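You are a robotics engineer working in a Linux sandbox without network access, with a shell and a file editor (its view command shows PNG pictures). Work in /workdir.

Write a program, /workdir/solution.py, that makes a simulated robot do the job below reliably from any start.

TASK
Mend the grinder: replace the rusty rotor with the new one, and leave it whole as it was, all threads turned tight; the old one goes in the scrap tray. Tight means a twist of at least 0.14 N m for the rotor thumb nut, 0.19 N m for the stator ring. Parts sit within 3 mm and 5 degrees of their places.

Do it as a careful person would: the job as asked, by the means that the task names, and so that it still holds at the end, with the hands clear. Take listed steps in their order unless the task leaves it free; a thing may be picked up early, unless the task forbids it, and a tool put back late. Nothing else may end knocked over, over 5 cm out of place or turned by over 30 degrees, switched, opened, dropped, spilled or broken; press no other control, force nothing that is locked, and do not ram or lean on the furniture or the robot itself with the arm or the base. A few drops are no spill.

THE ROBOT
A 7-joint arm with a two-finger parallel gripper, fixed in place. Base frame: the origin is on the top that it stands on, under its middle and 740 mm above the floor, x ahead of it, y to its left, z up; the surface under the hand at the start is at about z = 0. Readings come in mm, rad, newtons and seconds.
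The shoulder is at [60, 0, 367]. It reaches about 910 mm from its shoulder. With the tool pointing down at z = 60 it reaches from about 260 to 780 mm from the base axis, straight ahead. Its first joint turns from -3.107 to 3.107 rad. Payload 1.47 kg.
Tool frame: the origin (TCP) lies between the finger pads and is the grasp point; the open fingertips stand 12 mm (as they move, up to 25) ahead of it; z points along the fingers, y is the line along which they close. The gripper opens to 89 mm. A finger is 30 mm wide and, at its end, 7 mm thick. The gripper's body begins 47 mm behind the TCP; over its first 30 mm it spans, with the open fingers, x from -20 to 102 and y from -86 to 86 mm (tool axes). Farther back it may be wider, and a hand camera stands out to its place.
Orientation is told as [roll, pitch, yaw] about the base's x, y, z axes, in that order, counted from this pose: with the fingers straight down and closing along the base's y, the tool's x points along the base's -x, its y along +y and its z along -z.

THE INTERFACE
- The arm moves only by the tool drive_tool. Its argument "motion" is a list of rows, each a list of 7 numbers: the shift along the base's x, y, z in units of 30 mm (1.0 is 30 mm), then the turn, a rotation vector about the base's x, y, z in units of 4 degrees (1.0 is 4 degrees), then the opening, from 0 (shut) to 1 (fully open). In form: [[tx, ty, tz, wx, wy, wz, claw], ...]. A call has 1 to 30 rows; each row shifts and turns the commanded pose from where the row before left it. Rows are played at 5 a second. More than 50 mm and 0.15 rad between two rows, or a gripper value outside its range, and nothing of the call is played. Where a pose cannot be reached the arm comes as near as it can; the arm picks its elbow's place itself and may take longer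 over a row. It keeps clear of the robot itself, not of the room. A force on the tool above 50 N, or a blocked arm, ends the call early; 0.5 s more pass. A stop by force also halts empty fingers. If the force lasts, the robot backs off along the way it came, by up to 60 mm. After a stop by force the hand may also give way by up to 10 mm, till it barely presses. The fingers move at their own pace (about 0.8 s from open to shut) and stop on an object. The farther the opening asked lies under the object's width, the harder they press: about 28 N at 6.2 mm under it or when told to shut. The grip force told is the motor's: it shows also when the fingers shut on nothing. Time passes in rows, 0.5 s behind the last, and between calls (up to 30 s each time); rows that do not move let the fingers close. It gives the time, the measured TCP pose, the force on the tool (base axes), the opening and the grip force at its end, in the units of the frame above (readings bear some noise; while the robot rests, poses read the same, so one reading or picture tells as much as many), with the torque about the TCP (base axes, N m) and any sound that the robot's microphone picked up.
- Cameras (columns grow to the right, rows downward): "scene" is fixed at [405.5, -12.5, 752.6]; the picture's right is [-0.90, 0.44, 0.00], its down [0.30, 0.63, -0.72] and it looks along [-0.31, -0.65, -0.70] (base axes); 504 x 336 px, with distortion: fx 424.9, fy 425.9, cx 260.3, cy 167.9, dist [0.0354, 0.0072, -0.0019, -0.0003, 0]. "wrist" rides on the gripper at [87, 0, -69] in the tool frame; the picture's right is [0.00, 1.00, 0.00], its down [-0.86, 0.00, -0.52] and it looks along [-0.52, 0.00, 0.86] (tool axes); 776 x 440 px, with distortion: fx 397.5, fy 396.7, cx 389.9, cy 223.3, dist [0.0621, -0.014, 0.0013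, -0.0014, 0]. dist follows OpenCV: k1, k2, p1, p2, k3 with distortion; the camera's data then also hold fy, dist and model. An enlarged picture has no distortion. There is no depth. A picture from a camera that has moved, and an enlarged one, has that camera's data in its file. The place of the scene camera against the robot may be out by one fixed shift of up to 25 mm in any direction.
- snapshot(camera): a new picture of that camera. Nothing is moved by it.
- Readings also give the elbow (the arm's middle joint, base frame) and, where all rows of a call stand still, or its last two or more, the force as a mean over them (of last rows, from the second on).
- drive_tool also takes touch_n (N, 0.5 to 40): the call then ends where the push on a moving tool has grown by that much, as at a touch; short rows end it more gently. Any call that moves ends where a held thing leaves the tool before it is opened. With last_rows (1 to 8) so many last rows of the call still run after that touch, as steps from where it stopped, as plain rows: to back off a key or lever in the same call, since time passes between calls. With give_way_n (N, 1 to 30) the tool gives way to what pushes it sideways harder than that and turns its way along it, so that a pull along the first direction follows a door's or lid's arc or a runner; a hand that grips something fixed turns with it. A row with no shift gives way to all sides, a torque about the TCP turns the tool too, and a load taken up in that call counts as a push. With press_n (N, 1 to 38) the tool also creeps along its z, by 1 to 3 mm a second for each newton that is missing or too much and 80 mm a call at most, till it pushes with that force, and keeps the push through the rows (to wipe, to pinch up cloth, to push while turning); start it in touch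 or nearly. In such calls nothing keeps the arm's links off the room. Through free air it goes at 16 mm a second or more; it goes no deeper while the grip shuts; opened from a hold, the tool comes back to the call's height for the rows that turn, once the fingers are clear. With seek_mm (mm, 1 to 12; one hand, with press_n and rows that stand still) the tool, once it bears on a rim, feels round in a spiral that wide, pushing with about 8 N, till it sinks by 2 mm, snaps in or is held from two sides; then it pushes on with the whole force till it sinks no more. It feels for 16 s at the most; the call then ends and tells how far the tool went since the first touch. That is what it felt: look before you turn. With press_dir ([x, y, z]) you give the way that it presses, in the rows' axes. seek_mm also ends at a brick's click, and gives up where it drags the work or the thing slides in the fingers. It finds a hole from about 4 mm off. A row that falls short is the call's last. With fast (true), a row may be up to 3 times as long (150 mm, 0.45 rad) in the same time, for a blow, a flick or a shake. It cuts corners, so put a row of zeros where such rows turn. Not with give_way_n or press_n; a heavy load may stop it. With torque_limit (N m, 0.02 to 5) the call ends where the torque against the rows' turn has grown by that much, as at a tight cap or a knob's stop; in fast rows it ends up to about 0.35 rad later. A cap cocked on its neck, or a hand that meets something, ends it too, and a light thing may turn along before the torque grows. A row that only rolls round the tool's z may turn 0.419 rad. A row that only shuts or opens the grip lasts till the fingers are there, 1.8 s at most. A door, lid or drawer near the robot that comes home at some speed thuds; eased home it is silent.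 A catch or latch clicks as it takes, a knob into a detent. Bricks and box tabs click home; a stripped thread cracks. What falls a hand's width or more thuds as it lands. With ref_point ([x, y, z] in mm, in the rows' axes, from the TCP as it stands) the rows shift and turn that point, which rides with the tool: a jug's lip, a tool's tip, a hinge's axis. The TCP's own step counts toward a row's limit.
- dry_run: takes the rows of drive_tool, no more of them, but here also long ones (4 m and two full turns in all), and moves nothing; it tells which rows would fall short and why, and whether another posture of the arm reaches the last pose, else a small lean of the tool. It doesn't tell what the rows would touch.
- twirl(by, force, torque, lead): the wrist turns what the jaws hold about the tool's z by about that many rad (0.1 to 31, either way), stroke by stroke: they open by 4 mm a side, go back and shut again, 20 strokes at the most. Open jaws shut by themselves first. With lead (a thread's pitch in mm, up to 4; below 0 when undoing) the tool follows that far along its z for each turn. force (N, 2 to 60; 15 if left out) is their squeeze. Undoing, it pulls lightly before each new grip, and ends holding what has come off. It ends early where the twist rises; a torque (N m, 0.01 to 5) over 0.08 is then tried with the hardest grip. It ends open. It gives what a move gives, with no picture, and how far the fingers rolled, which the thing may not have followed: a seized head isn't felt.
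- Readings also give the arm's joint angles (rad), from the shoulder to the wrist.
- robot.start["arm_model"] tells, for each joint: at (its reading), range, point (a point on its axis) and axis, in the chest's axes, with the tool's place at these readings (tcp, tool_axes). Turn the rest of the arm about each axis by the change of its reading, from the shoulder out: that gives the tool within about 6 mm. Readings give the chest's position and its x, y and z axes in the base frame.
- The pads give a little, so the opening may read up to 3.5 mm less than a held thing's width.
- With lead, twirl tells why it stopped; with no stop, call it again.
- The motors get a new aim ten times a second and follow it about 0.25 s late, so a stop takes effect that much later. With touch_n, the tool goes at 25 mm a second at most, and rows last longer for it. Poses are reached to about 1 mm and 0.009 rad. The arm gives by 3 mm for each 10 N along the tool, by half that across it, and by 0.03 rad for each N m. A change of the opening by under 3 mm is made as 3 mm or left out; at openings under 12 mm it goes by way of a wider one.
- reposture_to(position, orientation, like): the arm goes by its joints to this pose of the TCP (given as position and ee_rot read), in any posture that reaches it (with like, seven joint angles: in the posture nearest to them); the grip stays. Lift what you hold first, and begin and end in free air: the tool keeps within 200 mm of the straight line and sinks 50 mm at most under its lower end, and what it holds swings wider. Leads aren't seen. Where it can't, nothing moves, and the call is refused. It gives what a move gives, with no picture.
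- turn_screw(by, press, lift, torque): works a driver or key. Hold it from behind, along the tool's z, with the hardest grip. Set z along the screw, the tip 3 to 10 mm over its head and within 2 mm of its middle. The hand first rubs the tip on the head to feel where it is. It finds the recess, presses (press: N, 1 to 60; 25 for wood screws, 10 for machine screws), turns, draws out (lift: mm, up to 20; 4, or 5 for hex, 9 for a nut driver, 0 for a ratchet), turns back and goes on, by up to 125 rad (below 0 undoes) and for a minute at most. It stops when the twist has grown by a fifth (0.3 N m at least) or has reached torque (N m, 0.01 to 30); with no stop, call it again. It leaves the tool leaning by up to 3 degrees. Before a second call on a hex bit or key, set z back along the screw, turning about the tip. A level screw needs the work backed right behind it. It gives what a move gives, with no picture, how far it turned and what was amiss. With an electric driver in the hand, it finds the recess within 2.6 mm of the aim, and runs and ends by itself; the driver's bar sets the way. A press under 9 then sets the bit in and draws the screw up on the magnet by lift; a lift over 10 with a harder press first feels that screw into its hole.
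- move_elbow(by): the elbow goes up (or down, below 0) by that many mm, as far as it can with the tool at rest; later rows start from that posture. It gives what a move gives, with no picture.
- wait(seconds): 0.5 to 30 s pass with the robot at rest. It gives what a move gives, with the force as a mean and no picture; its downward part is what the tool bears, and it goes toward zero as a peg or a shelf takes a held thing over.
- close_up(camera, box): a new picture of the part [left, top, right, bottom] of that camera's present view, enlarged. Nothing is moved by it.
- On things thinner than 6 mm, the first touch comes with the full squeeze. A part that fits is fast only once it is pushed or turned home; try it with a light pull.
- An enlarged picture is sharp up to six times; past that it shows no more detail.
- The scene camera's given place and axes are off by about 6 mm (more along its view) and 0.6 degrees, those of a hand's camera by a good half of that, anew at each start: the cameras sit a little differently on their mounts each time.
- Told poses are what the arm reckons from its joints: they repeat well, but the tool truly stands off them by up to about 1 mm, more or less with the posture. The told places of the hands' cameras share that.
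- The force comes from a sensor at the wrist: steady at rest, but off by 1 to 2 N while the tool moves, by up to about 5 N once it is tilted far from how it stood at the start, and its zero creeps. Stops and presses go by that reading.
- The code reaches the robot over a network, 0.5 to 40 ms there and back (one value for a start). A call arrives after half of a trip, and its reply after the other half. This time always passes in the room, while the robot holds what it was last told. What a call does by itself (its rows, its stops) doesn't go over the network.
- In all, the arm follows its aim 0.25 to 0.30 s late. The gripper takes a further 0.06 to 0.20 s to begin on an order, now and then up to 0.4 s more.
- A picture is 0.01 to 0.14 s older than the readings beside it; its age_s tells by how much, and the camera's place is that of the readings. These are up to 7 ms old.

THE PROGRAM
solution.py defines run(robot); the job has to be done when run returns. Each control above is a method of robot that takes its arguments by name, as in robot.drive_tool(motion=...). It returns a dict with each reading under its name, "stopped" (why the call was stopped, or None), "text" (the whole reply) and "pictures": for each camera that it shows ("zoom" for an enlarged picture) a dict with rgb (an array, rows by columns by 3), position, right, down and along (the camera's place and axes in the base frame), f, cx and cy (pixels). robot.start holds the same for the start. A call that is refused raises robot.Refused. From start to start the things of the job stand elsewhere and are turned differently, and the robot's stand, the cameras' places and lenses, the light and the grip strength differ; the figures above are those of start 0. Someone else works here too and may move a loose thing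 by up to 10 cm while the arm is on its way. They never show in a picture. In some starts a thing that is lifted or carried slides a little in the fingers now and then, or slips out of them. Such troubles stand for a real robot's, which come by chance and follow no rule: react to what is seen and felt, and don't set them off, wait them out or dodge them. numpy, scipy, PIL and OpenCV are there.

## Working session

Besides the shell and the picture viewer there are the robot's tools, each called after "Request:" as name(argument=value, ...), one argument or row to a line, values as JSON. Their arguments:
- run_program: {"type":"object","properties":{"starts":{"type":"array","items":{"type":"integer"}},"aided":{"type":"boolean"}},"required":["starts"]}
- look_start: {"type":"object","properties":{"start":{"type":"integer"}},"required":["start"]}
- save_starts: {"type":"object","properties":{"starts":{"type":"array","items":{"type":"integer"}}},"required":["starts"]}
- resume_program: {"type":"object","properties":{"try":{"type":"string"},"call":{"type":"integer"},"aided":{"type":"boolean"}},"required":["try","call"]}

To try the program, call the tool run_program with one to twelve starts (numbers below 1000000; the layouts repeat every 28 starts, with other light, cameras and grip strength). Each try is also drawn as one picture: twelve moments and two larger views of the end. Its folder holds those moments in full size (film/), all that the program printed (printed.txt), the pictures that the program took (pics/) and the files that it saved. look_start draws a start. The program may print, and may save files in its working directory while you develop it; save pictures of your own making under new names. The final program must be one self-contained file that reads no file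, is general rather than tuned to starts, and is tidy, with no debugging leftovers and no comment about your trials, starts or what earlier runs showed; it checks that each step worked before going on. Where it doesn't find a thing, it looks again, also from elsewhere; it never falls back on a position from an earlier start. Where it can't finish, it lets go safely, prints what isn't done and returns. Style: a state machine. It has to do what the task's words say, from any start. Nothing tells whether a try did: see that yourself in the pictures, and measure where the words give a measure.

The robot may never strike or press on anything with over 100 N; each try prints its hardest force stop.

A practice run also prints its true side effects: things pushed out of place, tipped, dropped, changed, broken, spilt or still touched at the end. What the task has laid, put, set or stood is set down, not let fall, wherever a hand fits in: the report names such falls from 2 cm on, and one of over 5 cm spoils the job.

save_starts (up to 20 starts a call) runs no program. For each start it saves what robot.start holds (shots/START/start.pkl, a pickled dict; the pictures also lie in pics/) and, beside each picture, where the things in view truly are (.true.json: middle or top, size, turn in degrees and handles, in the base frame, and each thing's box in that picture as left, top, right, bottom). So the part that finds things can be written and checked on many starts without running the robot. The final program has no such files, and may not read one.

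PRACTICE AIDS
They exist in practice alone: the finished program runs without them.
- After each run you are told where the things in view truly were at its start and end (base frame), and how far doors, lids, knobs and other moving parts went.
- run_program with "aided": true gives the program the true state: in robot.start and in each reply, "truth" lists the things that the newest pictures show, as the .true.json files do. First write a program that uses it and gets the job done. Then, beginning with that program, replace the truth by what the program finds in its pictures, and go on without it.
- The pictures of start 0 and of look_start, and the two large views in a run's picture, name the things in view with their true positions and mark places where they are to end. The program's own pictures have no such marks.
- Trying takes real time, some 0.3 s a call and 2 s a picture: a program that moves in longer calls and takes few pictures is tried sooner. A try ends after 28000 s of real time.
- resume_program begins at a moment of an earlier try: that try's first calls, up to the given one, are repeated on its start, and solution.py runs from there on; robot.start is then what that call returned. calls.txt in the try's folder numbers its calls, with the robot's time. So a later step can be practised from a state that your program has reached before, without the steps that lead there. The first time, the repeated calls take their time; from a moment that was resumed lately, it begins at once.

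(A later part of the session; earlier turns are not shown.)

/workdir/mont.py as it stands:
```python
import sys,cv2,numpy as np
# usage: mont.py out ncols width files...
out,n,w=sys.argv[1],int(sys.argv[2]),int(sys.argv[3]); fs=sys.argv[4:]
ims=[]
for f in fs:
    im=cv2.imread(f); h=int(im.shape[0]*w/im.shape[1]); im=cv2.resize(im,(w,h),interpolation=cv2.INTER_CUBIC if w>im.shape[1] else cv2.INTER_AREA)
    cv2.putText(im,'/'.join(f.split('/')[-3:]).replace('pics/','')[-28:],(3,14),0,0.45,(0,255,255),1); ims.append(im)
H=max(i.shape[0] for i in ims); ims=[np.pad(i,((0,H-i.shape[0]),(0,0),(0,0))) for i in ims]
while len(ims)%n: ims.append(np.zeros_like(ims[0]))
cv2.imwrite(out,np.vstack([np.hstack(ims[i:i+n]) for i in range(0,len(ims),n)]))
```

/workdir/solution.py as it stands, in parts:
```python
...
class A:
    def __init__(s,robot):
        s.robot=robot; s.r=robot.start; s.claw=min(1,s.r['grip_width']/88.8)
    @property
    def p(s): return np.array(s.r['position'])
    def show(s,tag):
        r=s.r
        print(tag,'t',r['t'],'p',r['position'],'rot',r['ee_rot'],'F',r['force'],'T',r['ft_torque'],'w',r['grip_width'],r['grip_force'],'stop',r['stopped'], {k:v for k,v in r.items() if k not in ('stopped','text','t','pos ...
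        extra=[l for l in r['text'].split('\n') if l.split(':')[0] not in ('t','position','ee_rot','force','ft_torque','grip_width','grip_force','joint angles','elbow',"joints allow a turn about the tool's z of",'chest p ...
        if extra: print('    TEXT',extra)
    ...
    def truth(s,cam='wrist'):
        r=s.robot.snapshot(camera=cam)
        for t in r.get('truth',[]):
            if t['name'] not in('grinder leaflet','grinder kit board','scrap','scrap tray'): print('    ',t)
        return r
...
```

```bash
cd /workdir; cat $(ls -d runs/* | tail -1)/printed.txt | cut -c1-600 | grep -v "^go\|^rel.*-2[78].*, [45][0-9]\.[0-9]\] rot" | sed 's/stop None {}//' | cut -c1-420; cat $(ls -d runs/* | tail -1)/printed.txt | grep "^go" | head -10 | cut -c1-80
```

```text
rel t 7.1 p [200.5, -281.0, 70.4] rot [0.0, -0.007, 0.0] F [0.1, -0.2, -0.1] T [0.03, 0.01, -0.01] w 88.8 0.1 stop None {'mean force': [-0.06, -0.18, -0.04]}
    TEXT ['mean force: [-0.06, -0.18, -0.04]']
rel t 7.8 p [200.5, -281.0, 70.4] rot [0.0, -0.007, 0.0] F [-0.1, 0.0, 0.1] T [0.0, -0.01, 0.0] w 88.8 0.1 stop None {'mean force': [-0.06, -0.17, -0.05]}
    TEXT ['mean force: [-0.06, -0.17, -0.05]']
rel t 8.6 p [200.6, -281.0, 70.4] rot [0.0, -0.007, 0.0] F [0.0, -0.1, -0.1] T [0.01, 0.01, 0.0] w 88.8 0.1 stop None {'mean force': [-0.04, -0.16, -0.05]}
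    TEXT ['mean force: [-0.04, -0.16, -0.05]']
rel t 9.3 p [200.6, -281.0, 70.4] rot [0.0, -0.007, 0.0] F [0.0, -0.1, 0.0] T [0.02, 0.0, 0.0] w 88.8 0.0 
rel t 10.1 p [200.7, -280.3, 70.4] rot [0.0, -0.007, 0.0] F [-0.1, -0.3, 0.1] T [0.04, -0.02, -0.01] w 88.8 0.2 
rel t 10.9 p [201.9, -280.3, 70.5] rot [0.0, -0.007, 0.0] F [0.0, -0.2, 0.2] T [0.03, 0.01, -0.01] w 88.8 0.0 
rel t 11.6 p [201.9, -280.3, 70.5] rot [0.0, -0.007, 0.0] F [0.0, -0.2, 0.2] T [0.03, 0.0, -0.01] w 88.8 0.1 
rel t 12.4 p [202.6, -281.3, 70.3] rot [0.0, -0.007, 0.0] F [0.1, -0.1, 0.1] T [0.01, 0.02, 0.0] w 88.8 0.1 
rel t 13.2 p [202.6, -281.2, 70.3] rot [0.0, -0.007, 0.0] F [0.0, -0.2, 0.1] T [0.02, 0.0, 0.0] w 88.8 0.1 
rel t 13.9 p [202.6, -281.3, 70.3] rot [0.0, -0.007, 0.0] F [0.0, -0.2, 0.0] T [0.03, -0.01, 0.0] w 88.8 0.0 
rel t 14.7 p [201.9, -280.6, 70.2] rot [0.0, -0.007, 0.0] F [-0.1, -0.1, 0.2] T [0.03, -0.02, -0.01] w 88.8 0.0 
rel t 15.4 p [201.7, -280.7, 70.3] rot [0.0, -0.007, 0.0] F [0.3, -0.4, 0.1] T [0.05, 0.04, 0.0] w 88.8 0.2 
rel t 16.2 p [201.8, -280.7, 70.2] rot [0.0, -0.007, 0.0] F [0.4, -0.3, 0.2] T [0.04, 0.06, 0.0] w 88.8 0.0 
rel t 16.9 p [200.6, -280.1, 70.3] rot [0.0, -0.007, 0.0] F [0.3, -0.2, 0.3] T [0.03, 0.05, 0.0] w 88.8 0.1 
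rel t 17.7 p [200.2, -281.0, 70.3] rot [0.0, -0.007, 0.0] F [0.2, -0.1, 0.3] T [0.01, 0.02, 0.0] w 88.8 0.0 
rel t 21.2 p [200.0, -280.3, 69.1] rot [0.0, -0.003, 0.304] F [0.3, 0.5, -0.6] T [-0.07, 0.05, 0.0] w 88.8 0.1 
rel t 22.3 p [200.1, -280.4, 69.2] rot [-0.002, -0.003, 0.604] F [0.2, 0.1, 0.2] T [-0.01, 0.02, -0.01] w 88.8 0.0 
rel t 23.5 p [199.9, -280.6, 69.2] rot [-0.002, -0.002, 0.901] F [-0.2, -0.2, 0.0] T [0.03, -0.02, 0.01] w 88.8 0.0 
rel t 24.6 p [200.2, -279.8, 68.9] rot [-0.002, -0.002, 1.204] F [0.1, 0.4, -0.3] T [-0.07, 0.02, -0.01] w 88.8 0.1 
grip88.8 t 30.2 p [200.1, -280.2, 70.9] rot [-0.006, 0.002, 0.004] F [-0.1, -0.1, 0.0] T [0.01, -0.03, 0.0] w 88.8 0.0 stop None {'mean force': [-0.14, 0.01, -0.01]}
    TEXT ['mean force: [-0.14, 0.01, -0.01]']
touch t 35.2 p [199.9, -280.4, 21.4] rot [0.002, -0.002, -0.005] F [0.2, 0.3, 0.4] T [-0.01, 0.04, -0.01] w 88.8 0.0 stop stopped in row 18: the force on the tool changed by as much as was asked; the commanded pose now lies on the row's line, as far along as the tool got {'stopped in row 18': "the force on the tool changed by as much as was asked; the commanded pose now lies on the row's line, as far along as the too
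    TEXT ["stopped in row 18: the force on the tool changed by as much as was asked; the commanded pose now lies on the row's line, as far along as the tool got"]
wait t 36.2 p [199.9, -280.6, 21.5] rot [0.002, -0.002, -0.005] F [0.2, 0.3, 0.3] T [-0.01, 0.04, -0.01] w 88.8 0.0 stop None {'mean force': [0.27, 0.32, 0.38]}
    TEXT ['mean force: [0.27, 0.32, 0.38]']
grip75 t 38.1 p [199.9, -279.9, 41.4] rot [0.002, -0.002, -0.005] F [0.3, -0.4, -0.1] T [0.05, 0.04, 0.0] w 74.8 0.0 stop None {'mean force': [0.42, -0.36, -0.15]}
    TEXT ['mean force: [0.42, -0.36, -0.15]']
touch t 42.2 p [198.9, -280.6, 26.3] rot [0.002, -0.002, 0.003] F [0.1, 0.5, 0.7] T [-0.03, 0.01, -0.01] w 74.8 0.0 stop stopped in row 14: the force on the tool changed by as much as was asked; the commanded pose now lies on the row's line, as far along as the tool got {'stopped in row 14': "the force on the tool changed by as much as was asked; the commanded pose now lies on the row's line, as far along as the tool
    TEXT ["stopped in row 14: the force on the tool changed by as much as was asked; the commanded pose now lies on the row's line, as far along as the tool got"]
wait t 43.2 p [198.9, -280.5, 26.3] rot [0.002, -0.002, 0.003] F [-0.2, 0.3, 0.6] T [-0.03, 0.02, -0.02] w 74.8 0.4 stop None {'mean force': [-0.08, 0.36, 0.75]}
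    TEXT ['mean force: [-0.08, 0.36, 0.75]']
grip66 t 44.9 p [199.9, -280.8, 45.7] rot [0.002, -0.002, 0.005] F [0.3, -0.4, 0.2] T [0.06, 0.04, 0.0] w 66.0 0.0 stop None {'mean force': [0.28, -0.28, 0.16]}
    TEXT ['mean force: [0.28, -0.28, 0.16]']
touch t 48.8 p [199.8, -279.9, 28.8] rot [-0.005, 0.002, -0.005] F [0.0, -0.4, 0.8] T [0.02, 0.03, -0.01] w 66.0 0.6 stop stopped in row 13: the force on the tool changed by as much as was asked; the commanded pose now lies on the row's line, as far along as the tool got {'stopped in row 13': "the force on the tool changed by as much as was asked; the commanded pose now lies on the row's line, as far along as the too
    TEXT ["stopped in row 13: the force on the tool changed by as much as was asked; the commanded pose now lies on the row's line, as far along as the tool got"]
wait t 49.8 p [199.7, -279.9, 28.8] rot [-0.005, 0.002, -0.005] F [0.5, -0.8, 1.0] T [0.02, 0.06, -0.01] w 66.0 0.0 stop None {'mean force': [0.41, -0.64, 0.83]}
    TEXT ['mean force: [0.41, -0.64, 0.83]']
grip58 t 51.5 p [199.8, -279.6, 48.1] rot [-0.003, 0.003, -0.004] F [0.1, 0.1, -0.2] T [-0.02, 0.02, -0.01] w 58.0 0.1 stop None {'mean force': [0.14, 0.19, -0.21]}
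    TEXT ['mean force: [0.14, 0.19, -0.21]']
touch t 55.0 p [200.4, -280.4, 30.4] rot [-0.002, 0.002, -0.003] F [-0.1, -0.1, 0.6] T [0.02, -0.06, 0.0] w 58.0 0.1 stop stopped in row 11: the force on the tool changed by as much as was asked; the commanded pose now lies on the row's line, as far along as the tool got {'stopped in row 11': "the force on the tool changed by as much as was asked; the commanded pose now lies on the row's line, as far along as the too
    TEXT ["stopped in row 11: the force on the tool changed by as much as was asked; the commanded pose now lies on the row's line, as far along as the tool got"]
wait t 56.1 p [200.3, -280.4, 30.4] rot [-0.002, 0.002, -0.003] F [0.2, -0.3, 0.5] T [0.01, -0.09, -0.02] w 58.0 0.1 stop None {'mean force': [0.16, -0.2, 0.47]}
    TEXT ['mean force: [0.16, -0.2, 0.47]']
grip48 t 58.0 p [199.7, -279.7, 50.4] rot [0.005, -0.002, 0.004] F [-0.3, -0.1, -0.2] T [0.02, -0.05, 0.0] w 48.0 0.2 stop None {'mean force': [-0.32, -0.07, 0.02]}
    TEXT ['mean force: [-0.32, -0.07, 0.02]']
touch t 61.0 p [200.0, -279.9, 32.3] rot [-0.002, 0.002, -0.005] F [-0.3, -0.5, 0.7] T [0.1, -0.05, -0.01] w 48.0 0.0 stop stopped in row 9: the force on the tool changed by as much as was asked; the commanded pose now lies on the row's line, as far along as the tool got {'stopped in row 9': "the force on the tool changed by as much as was asked; the commanded pose now lies on the row's line, as far along as the tool
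    TEXT ["stopped in row 9: the force on the tool changed by as much as was asked; the commanded pose now lies on the row's line, as far along as the tool got"]
wait t 62.0 p [200.0, -279.9, 32.3] rot [-0.003, 0.002, -0.005] F [0.2, -0.6, 0.5] T [0.07, -0.04, -0.02] w 48.0 0.1 stop None {'mean force': [0.04, -0.53, 0.59]}
    TEXT ['mean force: [0.04, -0.53, 0.59]']
grip40 t 64.0 p [200.4, -280.3, 52.4] rot [-0.003, 0.002, -0.005] F [0.4, -0.1, -0.1] T [0.02, 0.06, 0.0] w 40.0 0.1 stop None {'mean force': [0.4, -0.15, -0.11]}
    TEXT ['mean force: [0.4, -0.15, -0.11]']
touch t 66.8 p [200.3, -279.6, 33.1] rot [-0.003, 0.002, 0.003] F [-0.2, 0.3, 1.0] T [0.01, -0.01, 0.0] w 40.0 0.0 stop stopped in row 8: the force on the tool changed by as much as was asked; the commanded pose now lies on the row's line, as far along as the tool got {'stopped in row 8': "the force on the tool changed by as much as was asked; the commanded pose now lies on the row's line, as far along as the tool go
    TEXT ["stopped in row 8: the force on the tool changed by as much as was asked; the commanded pose now lies on the row's line, as far along as the tool got"]
wait t 67.8 p [200.3, -279.6, 33.1] rot [-0.003, 0.002, 0.003] F [-0.2, 0.4, 0.8] T [0.0, -0.02, 0.0] w 40.0 0.0 stop None {'mean force': [-0.13, 0.33, 0.81]}
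    TEXT ['mean force: [-0.13, 0.33, 0.81]']
grip30 t 69.7 p [199.6, -280.0, 53.0] rot [0.004, -0.002, 0.004] F [0.3, 0.3, -0.3] T [-0.05, 0.04, -0.01] w 30.0 0.1 stop None {'mean force': [0.22, 0.36, -0.32]}
    TEXT ['mean force: [0.22, 0.36, -0.32]']
touch t 72.6 p [200.5, -280.3, 34.1] rot [-0.003, 0.002, -0.005] F [0.2, -0.1, 0.4] T [0.04, -0.05, -0.02] w 30.0 0.5 stop stopped in row 8: the force on the tool changed by as much as was asked; the commanded pose now lies on the row's line, as far along as the tool got {'stopped in row 8': "the force on the tool changed by as much as was asked; the commanded pose now lies on the row's line, as far along as the tool
    TEXT ["stopped in row 8: the force on the tool changed by as much as was asked; the commanded pose now lies on the row's line, as far along as the tool got"]
wait t 73.6 p [200.3, -280.2, 34.1] rot [-0.005, 0.002, -0.005] F [0.1, -0.3, 0.5] T [0.04, -0.06, -0.02] w 30.0 0.1 stop None {'mean force': [0.24, -0.26, 0.45]}
    TEXT ['mean force: [0.24, -0.26, 0.45]']
grip22 t 75.3 p [200.1, -279.5, 54.4] rot [-0.005, 0.002, -0.005] F [0.0, 0.3, -0.3] T [-0.05, 0.0, -0.01] w 22.0 0.1 stop None {'mean force': [0.06, 0.31, -0.24]}
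    TEXT ['mean force: [0.06, 0.31, -0.24]']
touch t 77.9 p [200.0, -280.8, 34.0] rot [0.002, -0.002, 0.004] F [-0.4, 0.0, 0.0] T [-0.01, -0.05, -0.01] w 22.0 0.1 stop stopped in row 7: the force on the tool changed by as much as was asked; the commanded pose now lies on the row's line, as far along as the tool got {'stopped in row 7': "the force on the tool changed by as much as was asked; the commanded pose now lies on the row's line, as far along as the tool
    TEXT ["stopped in row 7: the force on the tool changed by as much as was asked; the commanded pose now lies on the row's line, as far along as the tool got"]
wait t 78.9 p [200.1, -280.7, 34.0] rot [0.002, -0.002, 0.004] F [-0.3, -0.2, 0.1] T [0.0, -0.06, -0.01] w 22.0 0.4 stop None {'mean force': [-0.35, -0.11, 0.15]}
    TEXT ['mean force: [-0.35, -0.11, 0.15]']
grip16 t 80.7 p [200.4, -279.9, 53.6] rot [0.002, -0.002, 0.004] F [-0.1, -0.1, 0.3] T [0.01, -0.03, -0.01] w 15.9 0.2 stop None {'mean force': [-0.02, -0.12, 0.3]}
    TEXT ['mean force: [-0.02, -0.12, 0.3]']
touch t 83.7 p [200.1, -281.0, 34.3] rot [-0.004, 0.002, 0.003] F [0.3, 0.2, 0.6] T [0.01, -0.01, 0.0] w 15.9 0.8 stop stopped in row 8: the force on the tool changed by as much as was asked; the commanded pose now lies on the row's line, as far along as the tool got {'stopped in row 8': "the force on the tool changed by as much as was asked; the commanded pose now lies on the row's line, as far along as the tool got
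    TEXT ["stopped in row 8: the force on the tool changed by as much as was asked; the commanded pose now lies on the row's line, as far along as the tool got"]
wait t 84.7 p [199.9, -280.9, 34.3] rot [-0.004, 0.002, 0.003] F [0.3, 0.1, 0.5] T [-0.01, -0.01, -0.01] w 15.9 0.1 stop None {'mean force': [0.39, 0.08, 0.6]}
    TEXT ['mean force: [0.39, 0.08, 0.6]']
grip0 t 86.7 p [199.5, -280.5, 53.9] rot [-0.005, 0.002, 0.003] F [0.3, -0.3, -0.4] T [0.04, 0.03, -0.01] w 0.0 22.3 stop None {'mean force': [0.21, -0.23, -0.41]}
    TEXT ['mean force: [0.21, -0.23, -0.41]']
touch t 89.5 p [200.2, -280.2, 33.3] rot [0.004, -0.002, -0.005] F [0.0, -0.1, 0.5] T [-0.01, -0.05, -0.01] w 0.0 22.7 stop stopped in row 8: the force on the tool changed by as much as was asked; the commanded pose now lies on the row's line, as far along as the tool got {'stopped in row 8': "the force on the tool changed by as much as was asked; the commanded pose now lies on the row's line, as far along as the too
    TEXT ["stopped in row 8: the force on the tool changed by as much as was asked; the commanded pose now lies on the row's line, as far along as the tool got"]
wait t 90.5 p [200.0, -280.1, 33.3] rot [0.004, -0.002, -0.005] F [-0.2, -0.2, 0.4] T [0.0, -0.04, -0.01] w 0.0 22.5 stop None {'mean force': [-0.14, -0.2, 0.41]}
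    TEXT ['mean force: [-0.14, -0.2, 0.41]']
grip88.8 t 92.8 p [200.4, -279.6, 53.2] rot [0.004, -0.002, -0.005] F [0.2, 0.2, -0.5] T [-0.04, 0.03, -0.01] w 88.8 0.0 stop None {'mean force': [0.19, 0.3, -0.54]}
    TEXT ['mean force: [0.19, 0.3, -0.54]']
{'stopped': None, 'text': 'every row is in reach', 'every row is in reach': '', 'truth': [{'name': 'new rotor', 'centre': [171.0, -402.0, 21.0], 'size': [40.0, 40.0, 24.0], 'yaw': -9.0, 'tilt': 0, 'foot_top_z': [9.0, 33.0]}, {'name': 'grinder hopper', 'centre': [230.0, -525.0, 134.0], 'size': [58.0, 58.0, 50.0], 'yaw': 90.0, 'tilt': 0, 'foot_top_z': [109.0, 159.0]}, {'name': 'hopper lid', 'centre': [230.0, -525.0, 16
{'stopped': None, 'text': 'would fall short: row 1 (row 1: the arm is stretched; short by 405.0 mm and 0.0 rad; no clear posture reaches the last pose from here)', 'would fall short': 'row 1 (row 1: the arm is stretched; short by 405.0 mm and 0.0 rad; no clear posture reaches the last pose from here)', 'truth': [{'name': 'new rotor', 'centre': [171.0, -402.0, 21.0], 'size': [40.0, 40.0, 24.0], 'yaw': -9.0, 'tilt': 0,
{'stopped': None, 'text': 'every row is in reach', 'every row is in reach': '', 'truth': [{'name': 'new rotor', 'centre': [171.0, -402.0, 21.0], 'size': [40.0, 40.0, 24.0], 'yaw': -9.0, 'tilt': 0, 'foot_top_z': [9.0, 33.0]}, {'name': 'grinder hopper', 'centre': [230.0, -525.0, 134.0], 'size': [58.0, 58.0, 50.0], 'yaw': 90.0, 'tilt': 0, 'foot_top_z': [109.0, 159.0]}, {'name': 'hopper lid', 'centre': [230.0, -525.0, 16
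go t 2.4 p [100.3, -559.3, 400.5] rot [0.0, 0.004, -0.002] F [0.0, 0.2, -0.1] T 
go t 4.5 p [200.2, -299.8, 299.0] rot [-0.003, 0.002, 0.0] F [0.1, 0.3, 0.2] T [
go t 6.3 p [200.4, -281.0, 70.2] rot [0.002, -0.005, 0.0] F [0.4, -0.2, 0.0] T [
go t 18.5 p [200.1, -279.6, 70.3] rot [0.003, 0.002, 0.0] F [0.2, 0.2, 0.2] T [-
go t 19.2 p [200.1, -279.7, 70.3] rot [0.003, 0.002, 0.0] F [0.1, 0.1, 0.1] T [-
go t 20.0 p [199.3, -280.6, 69.0] rot [0.0, -0.007, 0.0] F [0.4, 0.0, 0.0] T [0.
go t 27.2 p [199.8, -280.5, 70.1] rot [0.004, -0.002, -0.005] F [0.1, 0.0, -0.4]
go t 28.0 p [199.7, -280.2, 69.9] rot [-0.005, 0.002, 0.004] F [-0.1, 0.0, -0.1]
go t 28.7 p [200.6, -279.3, 69.9] rot [0.004, -0.002, -0.003] F [0.0, 0.1, -0.1]
go t 29.5 p [199.9, -280.4, 71.0] rot [-0.006, 0.002, 0.004] F [-0.2, 0.0, 0.1] 
```

```bash
cd /workdir; cat > dev/lib0.py <<'E'
import numpy as np, cv2
from scipy.spatial.transform import Rotation as Rot
STD=('t','position','ee_rot','force','ft_torque','grip_width','grip_force','joint angles','elbow',"joints allow a turn about the tool's z of",'chest position','chest axes','mean force')
class A:
    def __init__(s,robot):
        s.robot=robot; s.r=robot.start; s.claw=min(1,s.r['grip_width']/88.8); s.sync(); s.n=0
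        if s.r['grip_force']>5: s.claw=0
    def sync(s):
        s.c=np.array(s.r['position'],float); s.R=Rot.from_euler('xyz',s.r['ee_rot'])
    @property
    def p(s): return np.array(s.r['position'])
    def show(s,tag):
        r=s.r; s.n+=1
        extra=[l for l in r['text'].split('\n') if l.split(':')[0] not in STD]
        print(s.n,tag,'t',r['t'],'p',r['position'],r['ee_rot'],'F',r.get('mean force',r['force']),'T',r['ft_torque'],'w',r['grip_width'],r['grip_force'],' | '.join(extra).replace("; the commanded pose now lies on the row's line, as far along as the tool got",'').replace('the force on the tool changed by as much as was asked','touch'))
    def drive(s,rows,tag,**kw):
        s.r=s.robot.drive_tool(motion=rows,**kw)
        c0=s.c.copy()
        for row in rows:
            s.c=s.c+np.array(row[:3])*30; s.R=Rot.from_rotvec(np.array(row[3:6])*np.radians(4))*s.R
        if s.r['stopped']:
            d=s.c-c0
            if np.linalg.norm(d)>1e-6:
                u=d/np.linalg.norm(d); s.c=c0+u*np.dot(s.p-c0,u)
            if any(abs(r[5])>1e-2 for r in rows): s.R=Rot.from_euler('xyz',[0,0,s.r['ee_rot'][2]])
        if 'press_n' in kw or 'give_way_n' in kw: s.sync()
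        s.show(tag); return s.r
    def go(s,p,yaw=None,w=None,step=40,still=0,tag='go',rpy=None,**kw):
        if w is not None: s.claw=float(np.clip(w/88.8,0,1))
        if yaw is None: yaw=s.R.as_euler('xyz')[2]
        Rb=Rot.from_euler('xyz',rpy if rpy is not None else [0,0,yaw])
        d=np.array(p)-s.c; wv=(Rb*s.R.inv()).as_rotvec()
        n=int(max(1,np.ceil(np.linalg.norm(d)/step),np.ceil(np.linalg.norm(wv)/0.13)))
        row=list(d/n/30)+list(wv/n/np.radians(4))+[s.claw]
        return s.drive([row]*n+[[0]*6+[s.claw]]*still,tag,**kw)
    def rel(s,d,n=1,turn=0,still=0,tag='rel',**kw):
        row=list(np.array(d)/n/30)+[0,0,turn/n/np.radians(4),s.claw]
        return s.drive([row]*n+[[0]*6+[s.claw]]*still,tag,**kw)
    def grip(s,w,n=1):
        s.claw=float(np.clip(w/88.8,0,1))
        return s.drive([[0]*6+[s.claw]]*n,'grip%g'%w)
    def call(s,name,**kw):
        s.r=getattr(s.robot,name)(**kw); s.show(name)
        if name!='wait':
            s.sync(); s.claw=0 if s.r['grip_force']>5 else s.r['grip_width']/88.8
        return s.r
    def truth(s,cam='wrist',box=None):
        s.n+=1
        r=s.robot.snapshot(camera=cam) if box is None else s.robot.close_up(camera=cam,box=box)
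        s.T={t['name']:t for t in r.get('truth',[])}
        print('    ','; '.join('%s %s %s z%s yaw %s tilt %s'%(t['name'],t['centre'][:2],t['size'][0],t['foot_top_z'],t['yaw'],t['tilt']) for t in s.T.values() if t['name'] not in('grinder leaflet','grinder kit board','scrap','scrap tray','colloid grinder')))
        return r
E
cat > mk.sh <<'E'
#!/bin/bash
cat /workdir/dev/lib0.py - > /workdir/solution.py
E
cat > last.sh <<'E'
#!/bin/bash
d=$(ls -d /workdir/runs/* | tail -1); echo $d; cat $d/printed.txt | cut -c1-${1:-400}; ls $d/pics | grep png | tr '\n' ' '
E
chmod +x mk.sh last.sh; ./mk.sh <<'E'
def run(robot):
    a=A(robot)
    G=np.array([230,-525.])
    a.go([100,-560,400],0)
    a.go([*G,230],0,w=40)
    a.go([*G,188],0,step=15,touch_n=5)
    a.grip(0)
    a.truth()
    a.rel([0,0,30],n=5,still=2)
    a.truth()
    P=[270,-320]
    a.go([*P,218]); a.go([*P,60]); a.rel([0,0,-30],n=15,touch_n=3); a.grip(40); a.rel([0,0,50],n=2)
    a.truth()
    a.go([*P,240],w=80); a.go([*G,240]); a.truth()
    a.go([*G,160],step=20,touch_n=5); a.grip(0); a.truth()
    a.rel([0,0,30],n=10,still=2); a.truth(); a.truth('scene',[185,160,290,260])
    P=[270,-240]
    a.go([*G,230]);a.go([*P,230]); a.go([*P,80]); a.rel([0,0,-30],n=15,touch_n=3); a.grip(80); a.rel([0,0,50],n=2)
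    a.truth()
    a.go([*P,200],w=80); a.go([*G,200]); a.truth(); a.truth('scene',[185,180,290,260])
    a.go([*G,115],step=20,touch_n=5); a.truth()
E
```

```text
(no output)
```

Request:
run_program(
  starts=[0],
  aided=true,
)

```text
start 0: the program ran to its end; ended at 46 s after 35 calls; force stops 0; side effects: none; picture: runs/005_start0/film.png
truly, at the start (base frame, mm): new rotor middle [171.0, -402.0, 21.0], turned -9.0 degrees; grinder hopper middle [230.0, -525.0, 134.0], turned 90.0 degrees; hopper lid middle [230.0, -525.0, 165.0], turned 90.0 degrees; stator ring middle [230.0, -525.0, 89.0], turned 90.0 degrees; scrap top [205.0, -795.0, 13.0], turned 90.0 degrees; grinder leaflet middle [-176.0, -641.0, 133.0], turned 107.0 degrees
truly, at the end (base frame, mm): new rotor middle [171.0, -402.0, 21.0], turned -9.0 degrees; hopper lid middle [270.0, -320.0, 22.0], turned 90.0 degrees; rotor thumb nut middle [230.0, -525.0, 100.0], turned 90.0 degrees; stator ring middle [230.0, -525.0, 89.0], turned 90.0 degrees; scrap top [205.0, -795.0, 13.0], turned 90.0 degrees; colloid grinder middle [173.0, -532.0, 56.0], turned 90.0 degrees; grinder kit board middle [185.0, -525.0, 5.0], turned 90.0 degrees; scrap tray middle [205.0, -795.0, 22.0], turned 90.0 degrees; grinder leaflet middle [-176.0, -641.0, 133.0], turned 107.0 degrees
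[69.0, 93.0] yaw 90.0 tilt 0
23 go t 30.1 p [229.8, -524.5, 229.7] [0.003, 0.0, 0.0] F [0.2, -0.3, -1.3] T [0.04, 0.03, 0.0] w 58.0 27.7 
24 go t 32.4 p [270.1, -239.4, 229.3] [0.003, -0.002, 0.0] F [0.0, -0.3, -1.2] T [0.04, 0.0, 0.0] w 58.0 27.6 
25 go t 33.8 p [271.0, -240.1, 79.8] [0.003, -0.002, 0.0] F [0.3, -0.3, -1.3] T [0.03, 0.04, -0.01] w 58.0 27.8 
26 rel t 36.7 p [270.5, -240.0, 59.7] [0.001, -0.002, 0.0] F [-0.3, -0.7, -0.5] T [-0.01, -0.04, 0.0] w 58.0 27.8 stopped in row 12: touch
27 grip80 t 38.0 p [270.5, -240.0, 59.6] [0.001, -0.002, 0.0] F [-0.23, -0.23, -0.28] T [0.03, -0.02, 0.0] w 80.4 0.1 
28 rel t 39.0 p [270.0, -239.8, 109.4] [0.001, -0.002, 0.0] F [0.2, -0.1, -0.5] T [0.02, 0.02, 0.0] w 80.4 0.1 
     new rotor [171.0, -402.0] 40.0 z[9.0, 33.0] yaw -9.0 tilt 0; grinder hopper [270.0, -240.0] 58.0 z[9.0, 59.0] yaw 90.0 tilt 0; hopper lid [270.0, -320.0] 59.0 z[9.0, 35.0] yaw 90.0 tilt 0; rotor thumb nut [230.0, -525.0] 24.0 z[93.0, 107.0] yaw 90.0 tilt 0; stator ring [230.0, -525.0] 58.0 z[59.0, 119.0] yaw 90.0 tilt 0
30 go t 40.2 p [270.2, -239.7, 199.9] [0.0, -0.004, 0.0] F [0.3, 0.2, -0.7] T [-0.04, 0.04, -0.01] w 80.4 0.1 
31 go t 42.4 p [229.8, -525.6, 199.4] [0.003, -0.002, 0.0] F [0.2, 0.0, -0.1] T [-0.01, 0.02, -0.01] w 80.4 0.0 
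     new rotor [171.0, -402.0] 40.0 z[9.0, 33.0] yaw -9.0 tilt 0; grinder hopper [270.0, -240.0] 58.0 z[9.0, 59.0] yaw 90.0 tilt 0; hopper lid [270.0, -320.0] 59.0 z[9.0, 35.0] yaw 90.0 tilt 0; rotor thumb nut [230.0, -525.0] 24.0 z[93.0, 107.0] yaw 90.0 tilt 0; stator ring [230.0, -525.0] 58.0 z[59.0, 119.0] yaw 90.0 tilt 0; rusty rotor [230.0, -525.0] 40.0 z[69.0, 93.0] yaw 90.0 tilt 0
     new rotor [171.0, -402.0] 40.0 z[9.0, 33.0] yaw -9.0 tilt 0; grinder hopper [270.0, -240.0] 58.0 z[9.0, 59.0] yaw 90.0 tilt 0; hopper lid [270.0, -320.0] 59.0 z[9.0, 35.0] yaw 90.0 tilt 0; rotor thumb nut [230.0, -525.0] 24.0 z[93.0, 107.0] yaw 90.0 tilt 0; stator ring [230.0, -525.0] 58.0 z[59.0, 119.0] yaw 90.0 tilt 0; rusty rotor [230.0, -525.0] 40.0 z[69.0, 93.0] yaw 90.0 tilt 0
34 go t 46.4 p [230.5, -524.4, 114.7] [0.001, 0.0, 0.0] F [-0.3, 0.0, -0.1] T [0.0, -0.06, 0.0] w 80.4 0.2 
     new rotor [171.0, -402.0] 40.0 z[9.0, 33.0] yaw -9.0 tilt 0; grinder hopper [270.0, -240.0] 58.0 z[9.0, 59.0] yaw 90.0 tilt 0; hopper lid [270.0, -320.0] 59.0 z[9.0, 35.0] yaw 90.0 tilt 0; rotor thumb nut [230.0, -525.0] 24.0 z[93.0, 107.0] yaw 90.0 tilt 0; stator ring [230.0, -525.0] 58.0 z[59.0, 119.0] yaw 90.0 tilt 0
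```

```bash
cd /workdir; ./last.sh
```

```text
/workdir/runs/005_start0
1 go t 2.4 p [100.3, -559.3, 400.5] [0.0, 0.004, -0.002] F [0.0, 0.2, -0.1] T [-0.05, 0.0, -0.01] w 88.8 0.1 
2 go t 4.1 p [230.5, -525.4, 230.4] [0.002, 0.002, 0.0] F [0.1, -0.1, 0.0] T [0.0, 0.02, 0.01] w 39.6 0.1 
3 go t 6.4 p [230.6, -525.1, 188.6] [0.004, 0.0, -0.002] F [0.6, 0.0, -0.1] T [0.0, 0.1, 0.0] w 39.6 0.0 
4 grip0 t 7.5 p [230.7, -525.0, 188.4] [0.004, 0.0, -0.002] F [0.35, -0.1, 0.09] T [0.02, 0.03, 0.0] w 18.0 28.0 
     new rotor [171.0, -402.0] 40.0 z[9.0, 33.0] yaw -9.0 tilt 0; grinder hopper [230.0, -525.0] 58.0 z[109.0, 159.0] yaw 90.0 tilt 0; hopper lid [230.0, -524.0] 59.0 z[152.0, 178.0] yaw 90.0 tilt 0; stator ring [230.0, -525.0] 58.0 z[59.0, 119.0] yaw 90.0 tilt 0
6 rel t 9.5 p [230.8, -524.9, 218.8] [0.004, 0.0, -0.002] F [-0.07, 0.05, -0.43] T [0.01, -0.02, -0.02] w 18.0 27.7 
     new rotor [171.0, -402.0] 40.0 z[9.0, 33.0] yaw -9.0 tilt 0; grinder hopper [230.0, -525.0] 58.0 z[109.0, 159.0] yaw 90.0 tilt 0; hopper lid [230.0, -524.0] 59.0 z[182.0, 208.0] yaw 90.0 tilt 0; rotor thumb nut [230.0, -525.0] 24.0 z[93.0, 107.0] yaw 90.0 tilt 0; stator ring [230.0, -525.0] 58.0 z[59.0, 119.0] yaw 90.0 tilt 0; rusty rotor [230.0, -525.0] 40.0 z[69.0, 93.0] yaw 90.0 tilt 0
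8 go t 11.3 p [270.6, -319.6, 219.0] [0.002, -0.002, 0.0] F [0.0, -0.1, -0.3] T [0.01, -0.01, -0.01] w 18.0 27.1 
9 go t 12.7 p [270.9, -319.1, 60.5] [0.004, -0.002, 0.0] F [-0.3, 0.2, -0.5] T [-0.02, -0.04, 0.0] w 18.0 27.9 
10 rel t 15.2 p [271.0, -320.1, 45.5] [0.004, -0.002, 0.0] F [0.1, -0.2, 0.2] T [0.04, 0.0, 0.0] w 18.0 27.6 stopped in row 10: touch
11 grip40 t 16.3 p [271.0, -320.1, 45.4] [0.004, -0.002, 0.0] F [-0.09, -0.1, -0.12] T [0.02, 0.0, 0.0] w 39.6 0.0 
12 rel t 17.3 p [269.8, -319.2, 95.1] [0.004, -0.002, 0.0] F [-0.1, -0.1, 0.1] T [0.01, 0.0, -0.01] w 39.6 0.1 
     new rotor [171.0, -402.0] 40.0 z[9.0, 33.0] yaw -9.0 tilt 0; grinder hopper [230.0, -525.0] 58.0 z[109.0, 159.0] yaw 90.0 tilt 0; hopper lid [270.0, -320.0] 59.0 z[9.0, 35.0] yaw 90.0 tilt 0; stator ring [230.0, -525.0] 58.0 z[59.0, 119.0] yaw 90.0 tilt 0
14 go t 18.7 p [270.6, -319.0, 240.3] [0.002, -0.003, 0.0] F [0.1, 0.1, -0.1] T [-0.02, 0.04, -0.01] w 79.6 0.1 
15 go t 20.4 p [230.7, -525.3, 240.0] [0.005, -0.002, 0.0] F [0.1, -0.4, -0.1] T [0.05, 0.01, -0.01] w 79.6 0.0 
     new rotor [171.0, -402.0] 40.0 z[9.0, 33.0] yaw -9.0 tilt 0; grinder hopper [230.0, -525.0] 58.0 z[109.0, 159.0] yaw 90.0 tilt 0; hopper lid [270.0, -320.0] 59.0 z[9.0, 35.0] yaw 90.0 tilt 0; rotor thumb nut [230.0, -525.0] 24.0 z[93.0, 107.0] yaw 90.0 tilt 0; stator ring [230.0, -525.0] 58.0 z[59.0, 119.0] yaw 90.0 tilt 0; rusty rotor [230.0, -525.0] 40.0 z[69.0, 93.0] yaw 90.0 tilt 0
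17 go t 24.2 p [230.3, -524.9, 159.5] [0.003, 0.0, 0.0] F [0.1, 0.0, -0.4] T [0.0, 0.01, 0.0] w 79.6 0.0 
18 grip0 t 26.1 p [230.4, -524.8, 159.7] [0.003, 0.0, 0.0] F [-0.06, 0.18, -0.11] T [-0.02, -0.01, 0.0] w 58.0 28.4 
     new rotor [171.0, -402.0] 40.0 z[9.0, 33.0] yaw -9.0 tilt 0; grinder hopper [230.0, -524.0] 58.0 z[109.0, 159.0] yaw 90.0 tilt 0; hopper lid [270.0, -320.0] 59.0 z[9.0, 35.0] yaw 90.0 tilt 0; stator ring [230.0, -525.0] 58.0 z[59.0, 119.0] yaw 90.0 tilt 0
20 rel t 29.1 p [230.4, -524.3, 189.8] [0.003, 0.0, 0.0] F [0.21, -0.08, -1.43] T [0.03, 0.0, 0.0] w 58.0 27.4 
     new rotor [171.0, -402.0] 40.0 z[9.0, 33.0] yaw -9.0 tilt 0; grinder hopper [230.0, -524.0] 58.0 z[139.0, 189.0] yaw 90.0 tilt 0; hopper lid [270.0, -320.0] 59.0 z[9.0, 35.0] yaw 90.0 tilt 0; rotor thumb nut [230.0, -525.0] 24.0 z[93.0, 107.0] yaw 90.0 tilt 0; stator ring [230.0, -525.0] 58.0 z[59.0, 119.0] yaw 90.0 tilt 0; rusty rotor [230.0, -525.0] 40.0 z[69.0, 93.0] yaw 90.0 tilt 0
     new rotor [171.0, -402.0] 40.0 z[9.0, 33.0] yaw -9.0 tilt 0; grinder hopper [230.0, -524.0] 58.0 z[139.0, 189.0] yaw 90.0 tilt 0; hopper lid [270.0, -320.0] 59.0 z[9.0, 35.0] yaw 90.0 tilt 0; rotor thumb nut [230.0, -525.0] 24.0 z[93.0, 107.0] yaw 90.0 tilt 0; stator ring [230.0, -525.0] 58.0 z[59.0, 119.0] yaw 90.0 tilt 0; rusty rotor [230.0, -525.0] 40.0 z[69.0, 93.0] yaw 90.0 tilt 0
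23 go t 30.1 p [229.8, -524.5, 229.7] [0.003, 0.0, 0.0] F [0.2, -0.3, -1.3] T [0.04, 0.03, 0.0] w 58.0 27.7 
24 go t 32.4 p [270.1, -239.4, 229.3] [0.003, -0.002, 0.0] F [0.0, -0.3, -1.2] T [0.04, 0.0, 0.0] w 58.0 27.6 
25 go t 33.8 p [271.0, -240.1, 79.8] [0.003, -0.002, 0.0] F [0.3, -0.3, -1.3] T [0.03, 0.04, -0.01] w 58.0 27.8 
26 rel t 36.7 p [270.5, -240.0, 59.7] [0.001, -0.002, 0.0] F [-0.3, -0.7, -0.5] T [-0.01, -0.04, 0.0] w 58.0 27.8 stopped in row 12: touch
27 grip80 t 38.0 p [270.5, -240.0, 59.6] [0.001, -0.002, 0.0] F [-0.23, -0.23, -0.28] T [0.03, -0.02, 0.0] w 80.4 0.1 
28 rel t 39.0 p [270.0, -239.8, 109.4] [0.001, -0.002, 0.0] F [0.2, -0.1, -0.5] T [0.02, 0.02, 0.0] w 80.4 0.1 
     new rotor [171.0, -402.0] 40.0 z[9.0, 33.0] yaw -9.0 tilt 0; grinder hopper [270.0, -240.0] 58.0 z[9.0, 59.0] yaw 90.0 tilt 0; hopper lid [270.0, -320.0] 59.0 z[9.0, 35.0] yaw 90.0 tilt 0; rotor thumb nut [230.0, -525.0] 24.0 z[93.0, 107.0] yaw 90.0 tilt 0; stator ring [230.0, -525.0] 58.0 z[59.0, 119.0] yaw 90.0 tilt 0
30 go t 40.2 p [270.2, -239.7, 199.9] [0.0, -0.004, 0.0] F [0.3, 0.2, -0.7] T [-0.04, 0.04, -0.01] w 80.4 0.1 
31 go t 42.4 p [229.8, -525.6, 199.4] [0.003, -0.002, 0.0] F [0.2, 0.0, -0.1] T [-0.01, 0.02, -0.01] w 80.4 0.0 
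     new rotor [171.0, -402.0] 40.0 z[9.0, 33.0] yaw -9.0 tilt 0; grinder hopper [270.0, -240.0] 58.0 z[9.0, 59.0] yaw 90.0 tilt 0; hopper lid [270.0, -320.0] 59.0 z[9.0, 35.0] yaw 90.0 tilt 0; rotor thumb nut [230.0, -525.0] 24.0 z[93.0, 107.0] yaw 90.0 tilt 0; stator ring [230.0, -525.0] 58.0 z[59.0, 119.0] yaw 90.0 tilt 0; rusty rotor [230.0, -525.0] 40.0 z[69.0, 93.0] yaw 90.0 tilt 0
     new rotor [171.0, -402.0] 40.0 z[9.0, 33.0] yaw -9.0 tilt 0; grinder hopper [270.0, -240.0] 58.0 z[9.0, 59.0] yaw 90.0 tilt 0; hopper lid [270.0, -320.0] 59.0 z[9.0, 35.0] yaw 90.0 tilt 0; rotor thumb nut [230.0, -525.0] 24.0 z[93.0, 107.0] yaw 90.0 tilt 0; stator ring [230.0, -525.0] 58.0 z[59.0, 119.0] yaw 90.0 tilt 0; rusty rotor [230.0, -525.0] 40.0 z[69.0, 93.0] yaw 90.0 tilt 0
34 go t 46.4 p [230.5, -524.4, 114.7] [0.001, 0.0, 0.0] F [-0.3, 0.0, -0.1] T [0.0, -0.06, 0.0] w 80.4 0.2 
     new rotor [171.0, -402.0] 40.0 z[9.0, 33.0] yaw -9.0 tilt 0; grinder hopper [270.0, -240.0] 58.0 z[9.0, 59.0] yaw 90.0 tilt 0; hopper lid [270.0, -320.0] 59.0 z[9.0, 35.0] yaw 90.0 tilt 0; rotor thumb nut [230.0, -525.0] 24.0 z[93.0, 107.0] yaw 90.0 tilt 0; stator ring [230.0, -525.0] 58.0 z[59.0, 119.0] yaw 90.0 tilt 0
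000_scene.png 000_wrist.png 006_wrist.png 008_wrist.png 015_wrist.png 019_wrist.png 023_wrist.png 025_wrist.png 026_zoom.png 035_wrist.png 039_wrist.png 040_zoom.png 042_wrist.png 
```

```bash
cd /workdir; P=runs/005_start0/pics; python3 mont.py /tmp/a.png 3 660 $P/006_wrist.png $P/008_wrist.png $P/015_wrist.png $P/019_wrist.png $P/023_wrist.png $P/026_zoom.png $P/039_wrist.png $P/040_zoom.png $P/042_wrist.png
```

```text
(no output)
```

View /tmp/a.png

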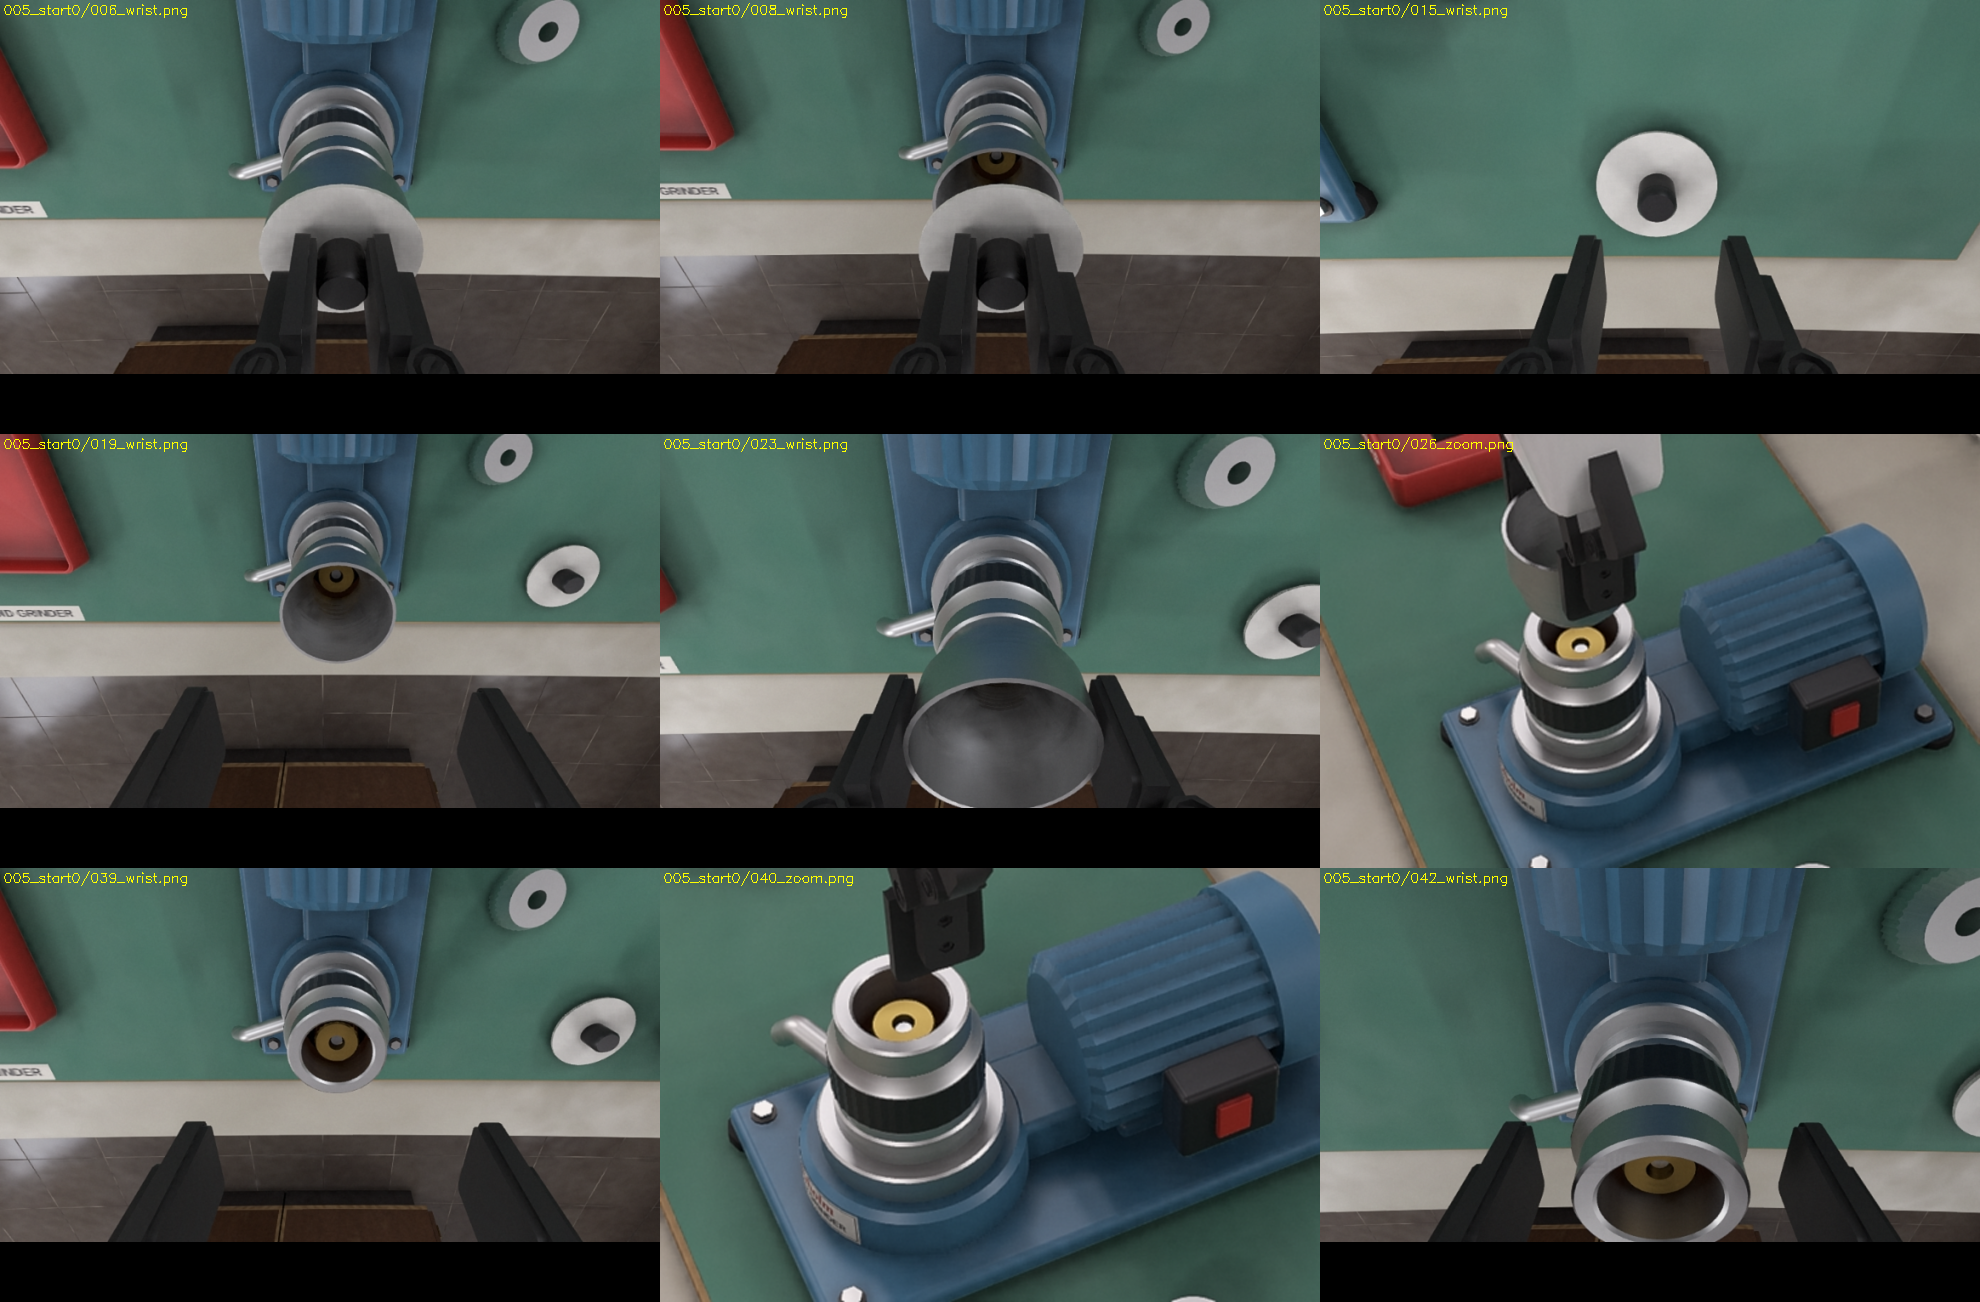

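```bash
cd /workdir; sed -i "s/for t in s.T.values() if t\['name'\] not in(/for t in s.T.values() if (only is None or any(o in t['name'] for o in only)) and t['name'] not in(/; s/def truth(s,cam='wrist',box=None)/def truth(s,cam='wrist',box=None,only=None)/" dev/lib0.py; ./mk.sh <<'E'
def run(robot):
    a=A(robot)
    G=np.array([230,-525.])
    a.go([*G,100],0,step=20,touch_n=5)
    a.grip(0)
    for i in range(4):
        a.rel([0,0,0],turn=0.03)
    a.truth(only=['ring'])
    a.grip(70)
    for i in range(6):
        a.call('twirl',by=-3.14,lead=-2,force=30,torque=1.0)
        a.truth(only=['ring'])
        if a.r['grip_force']>5: break
E
```

```text
(no output)
```

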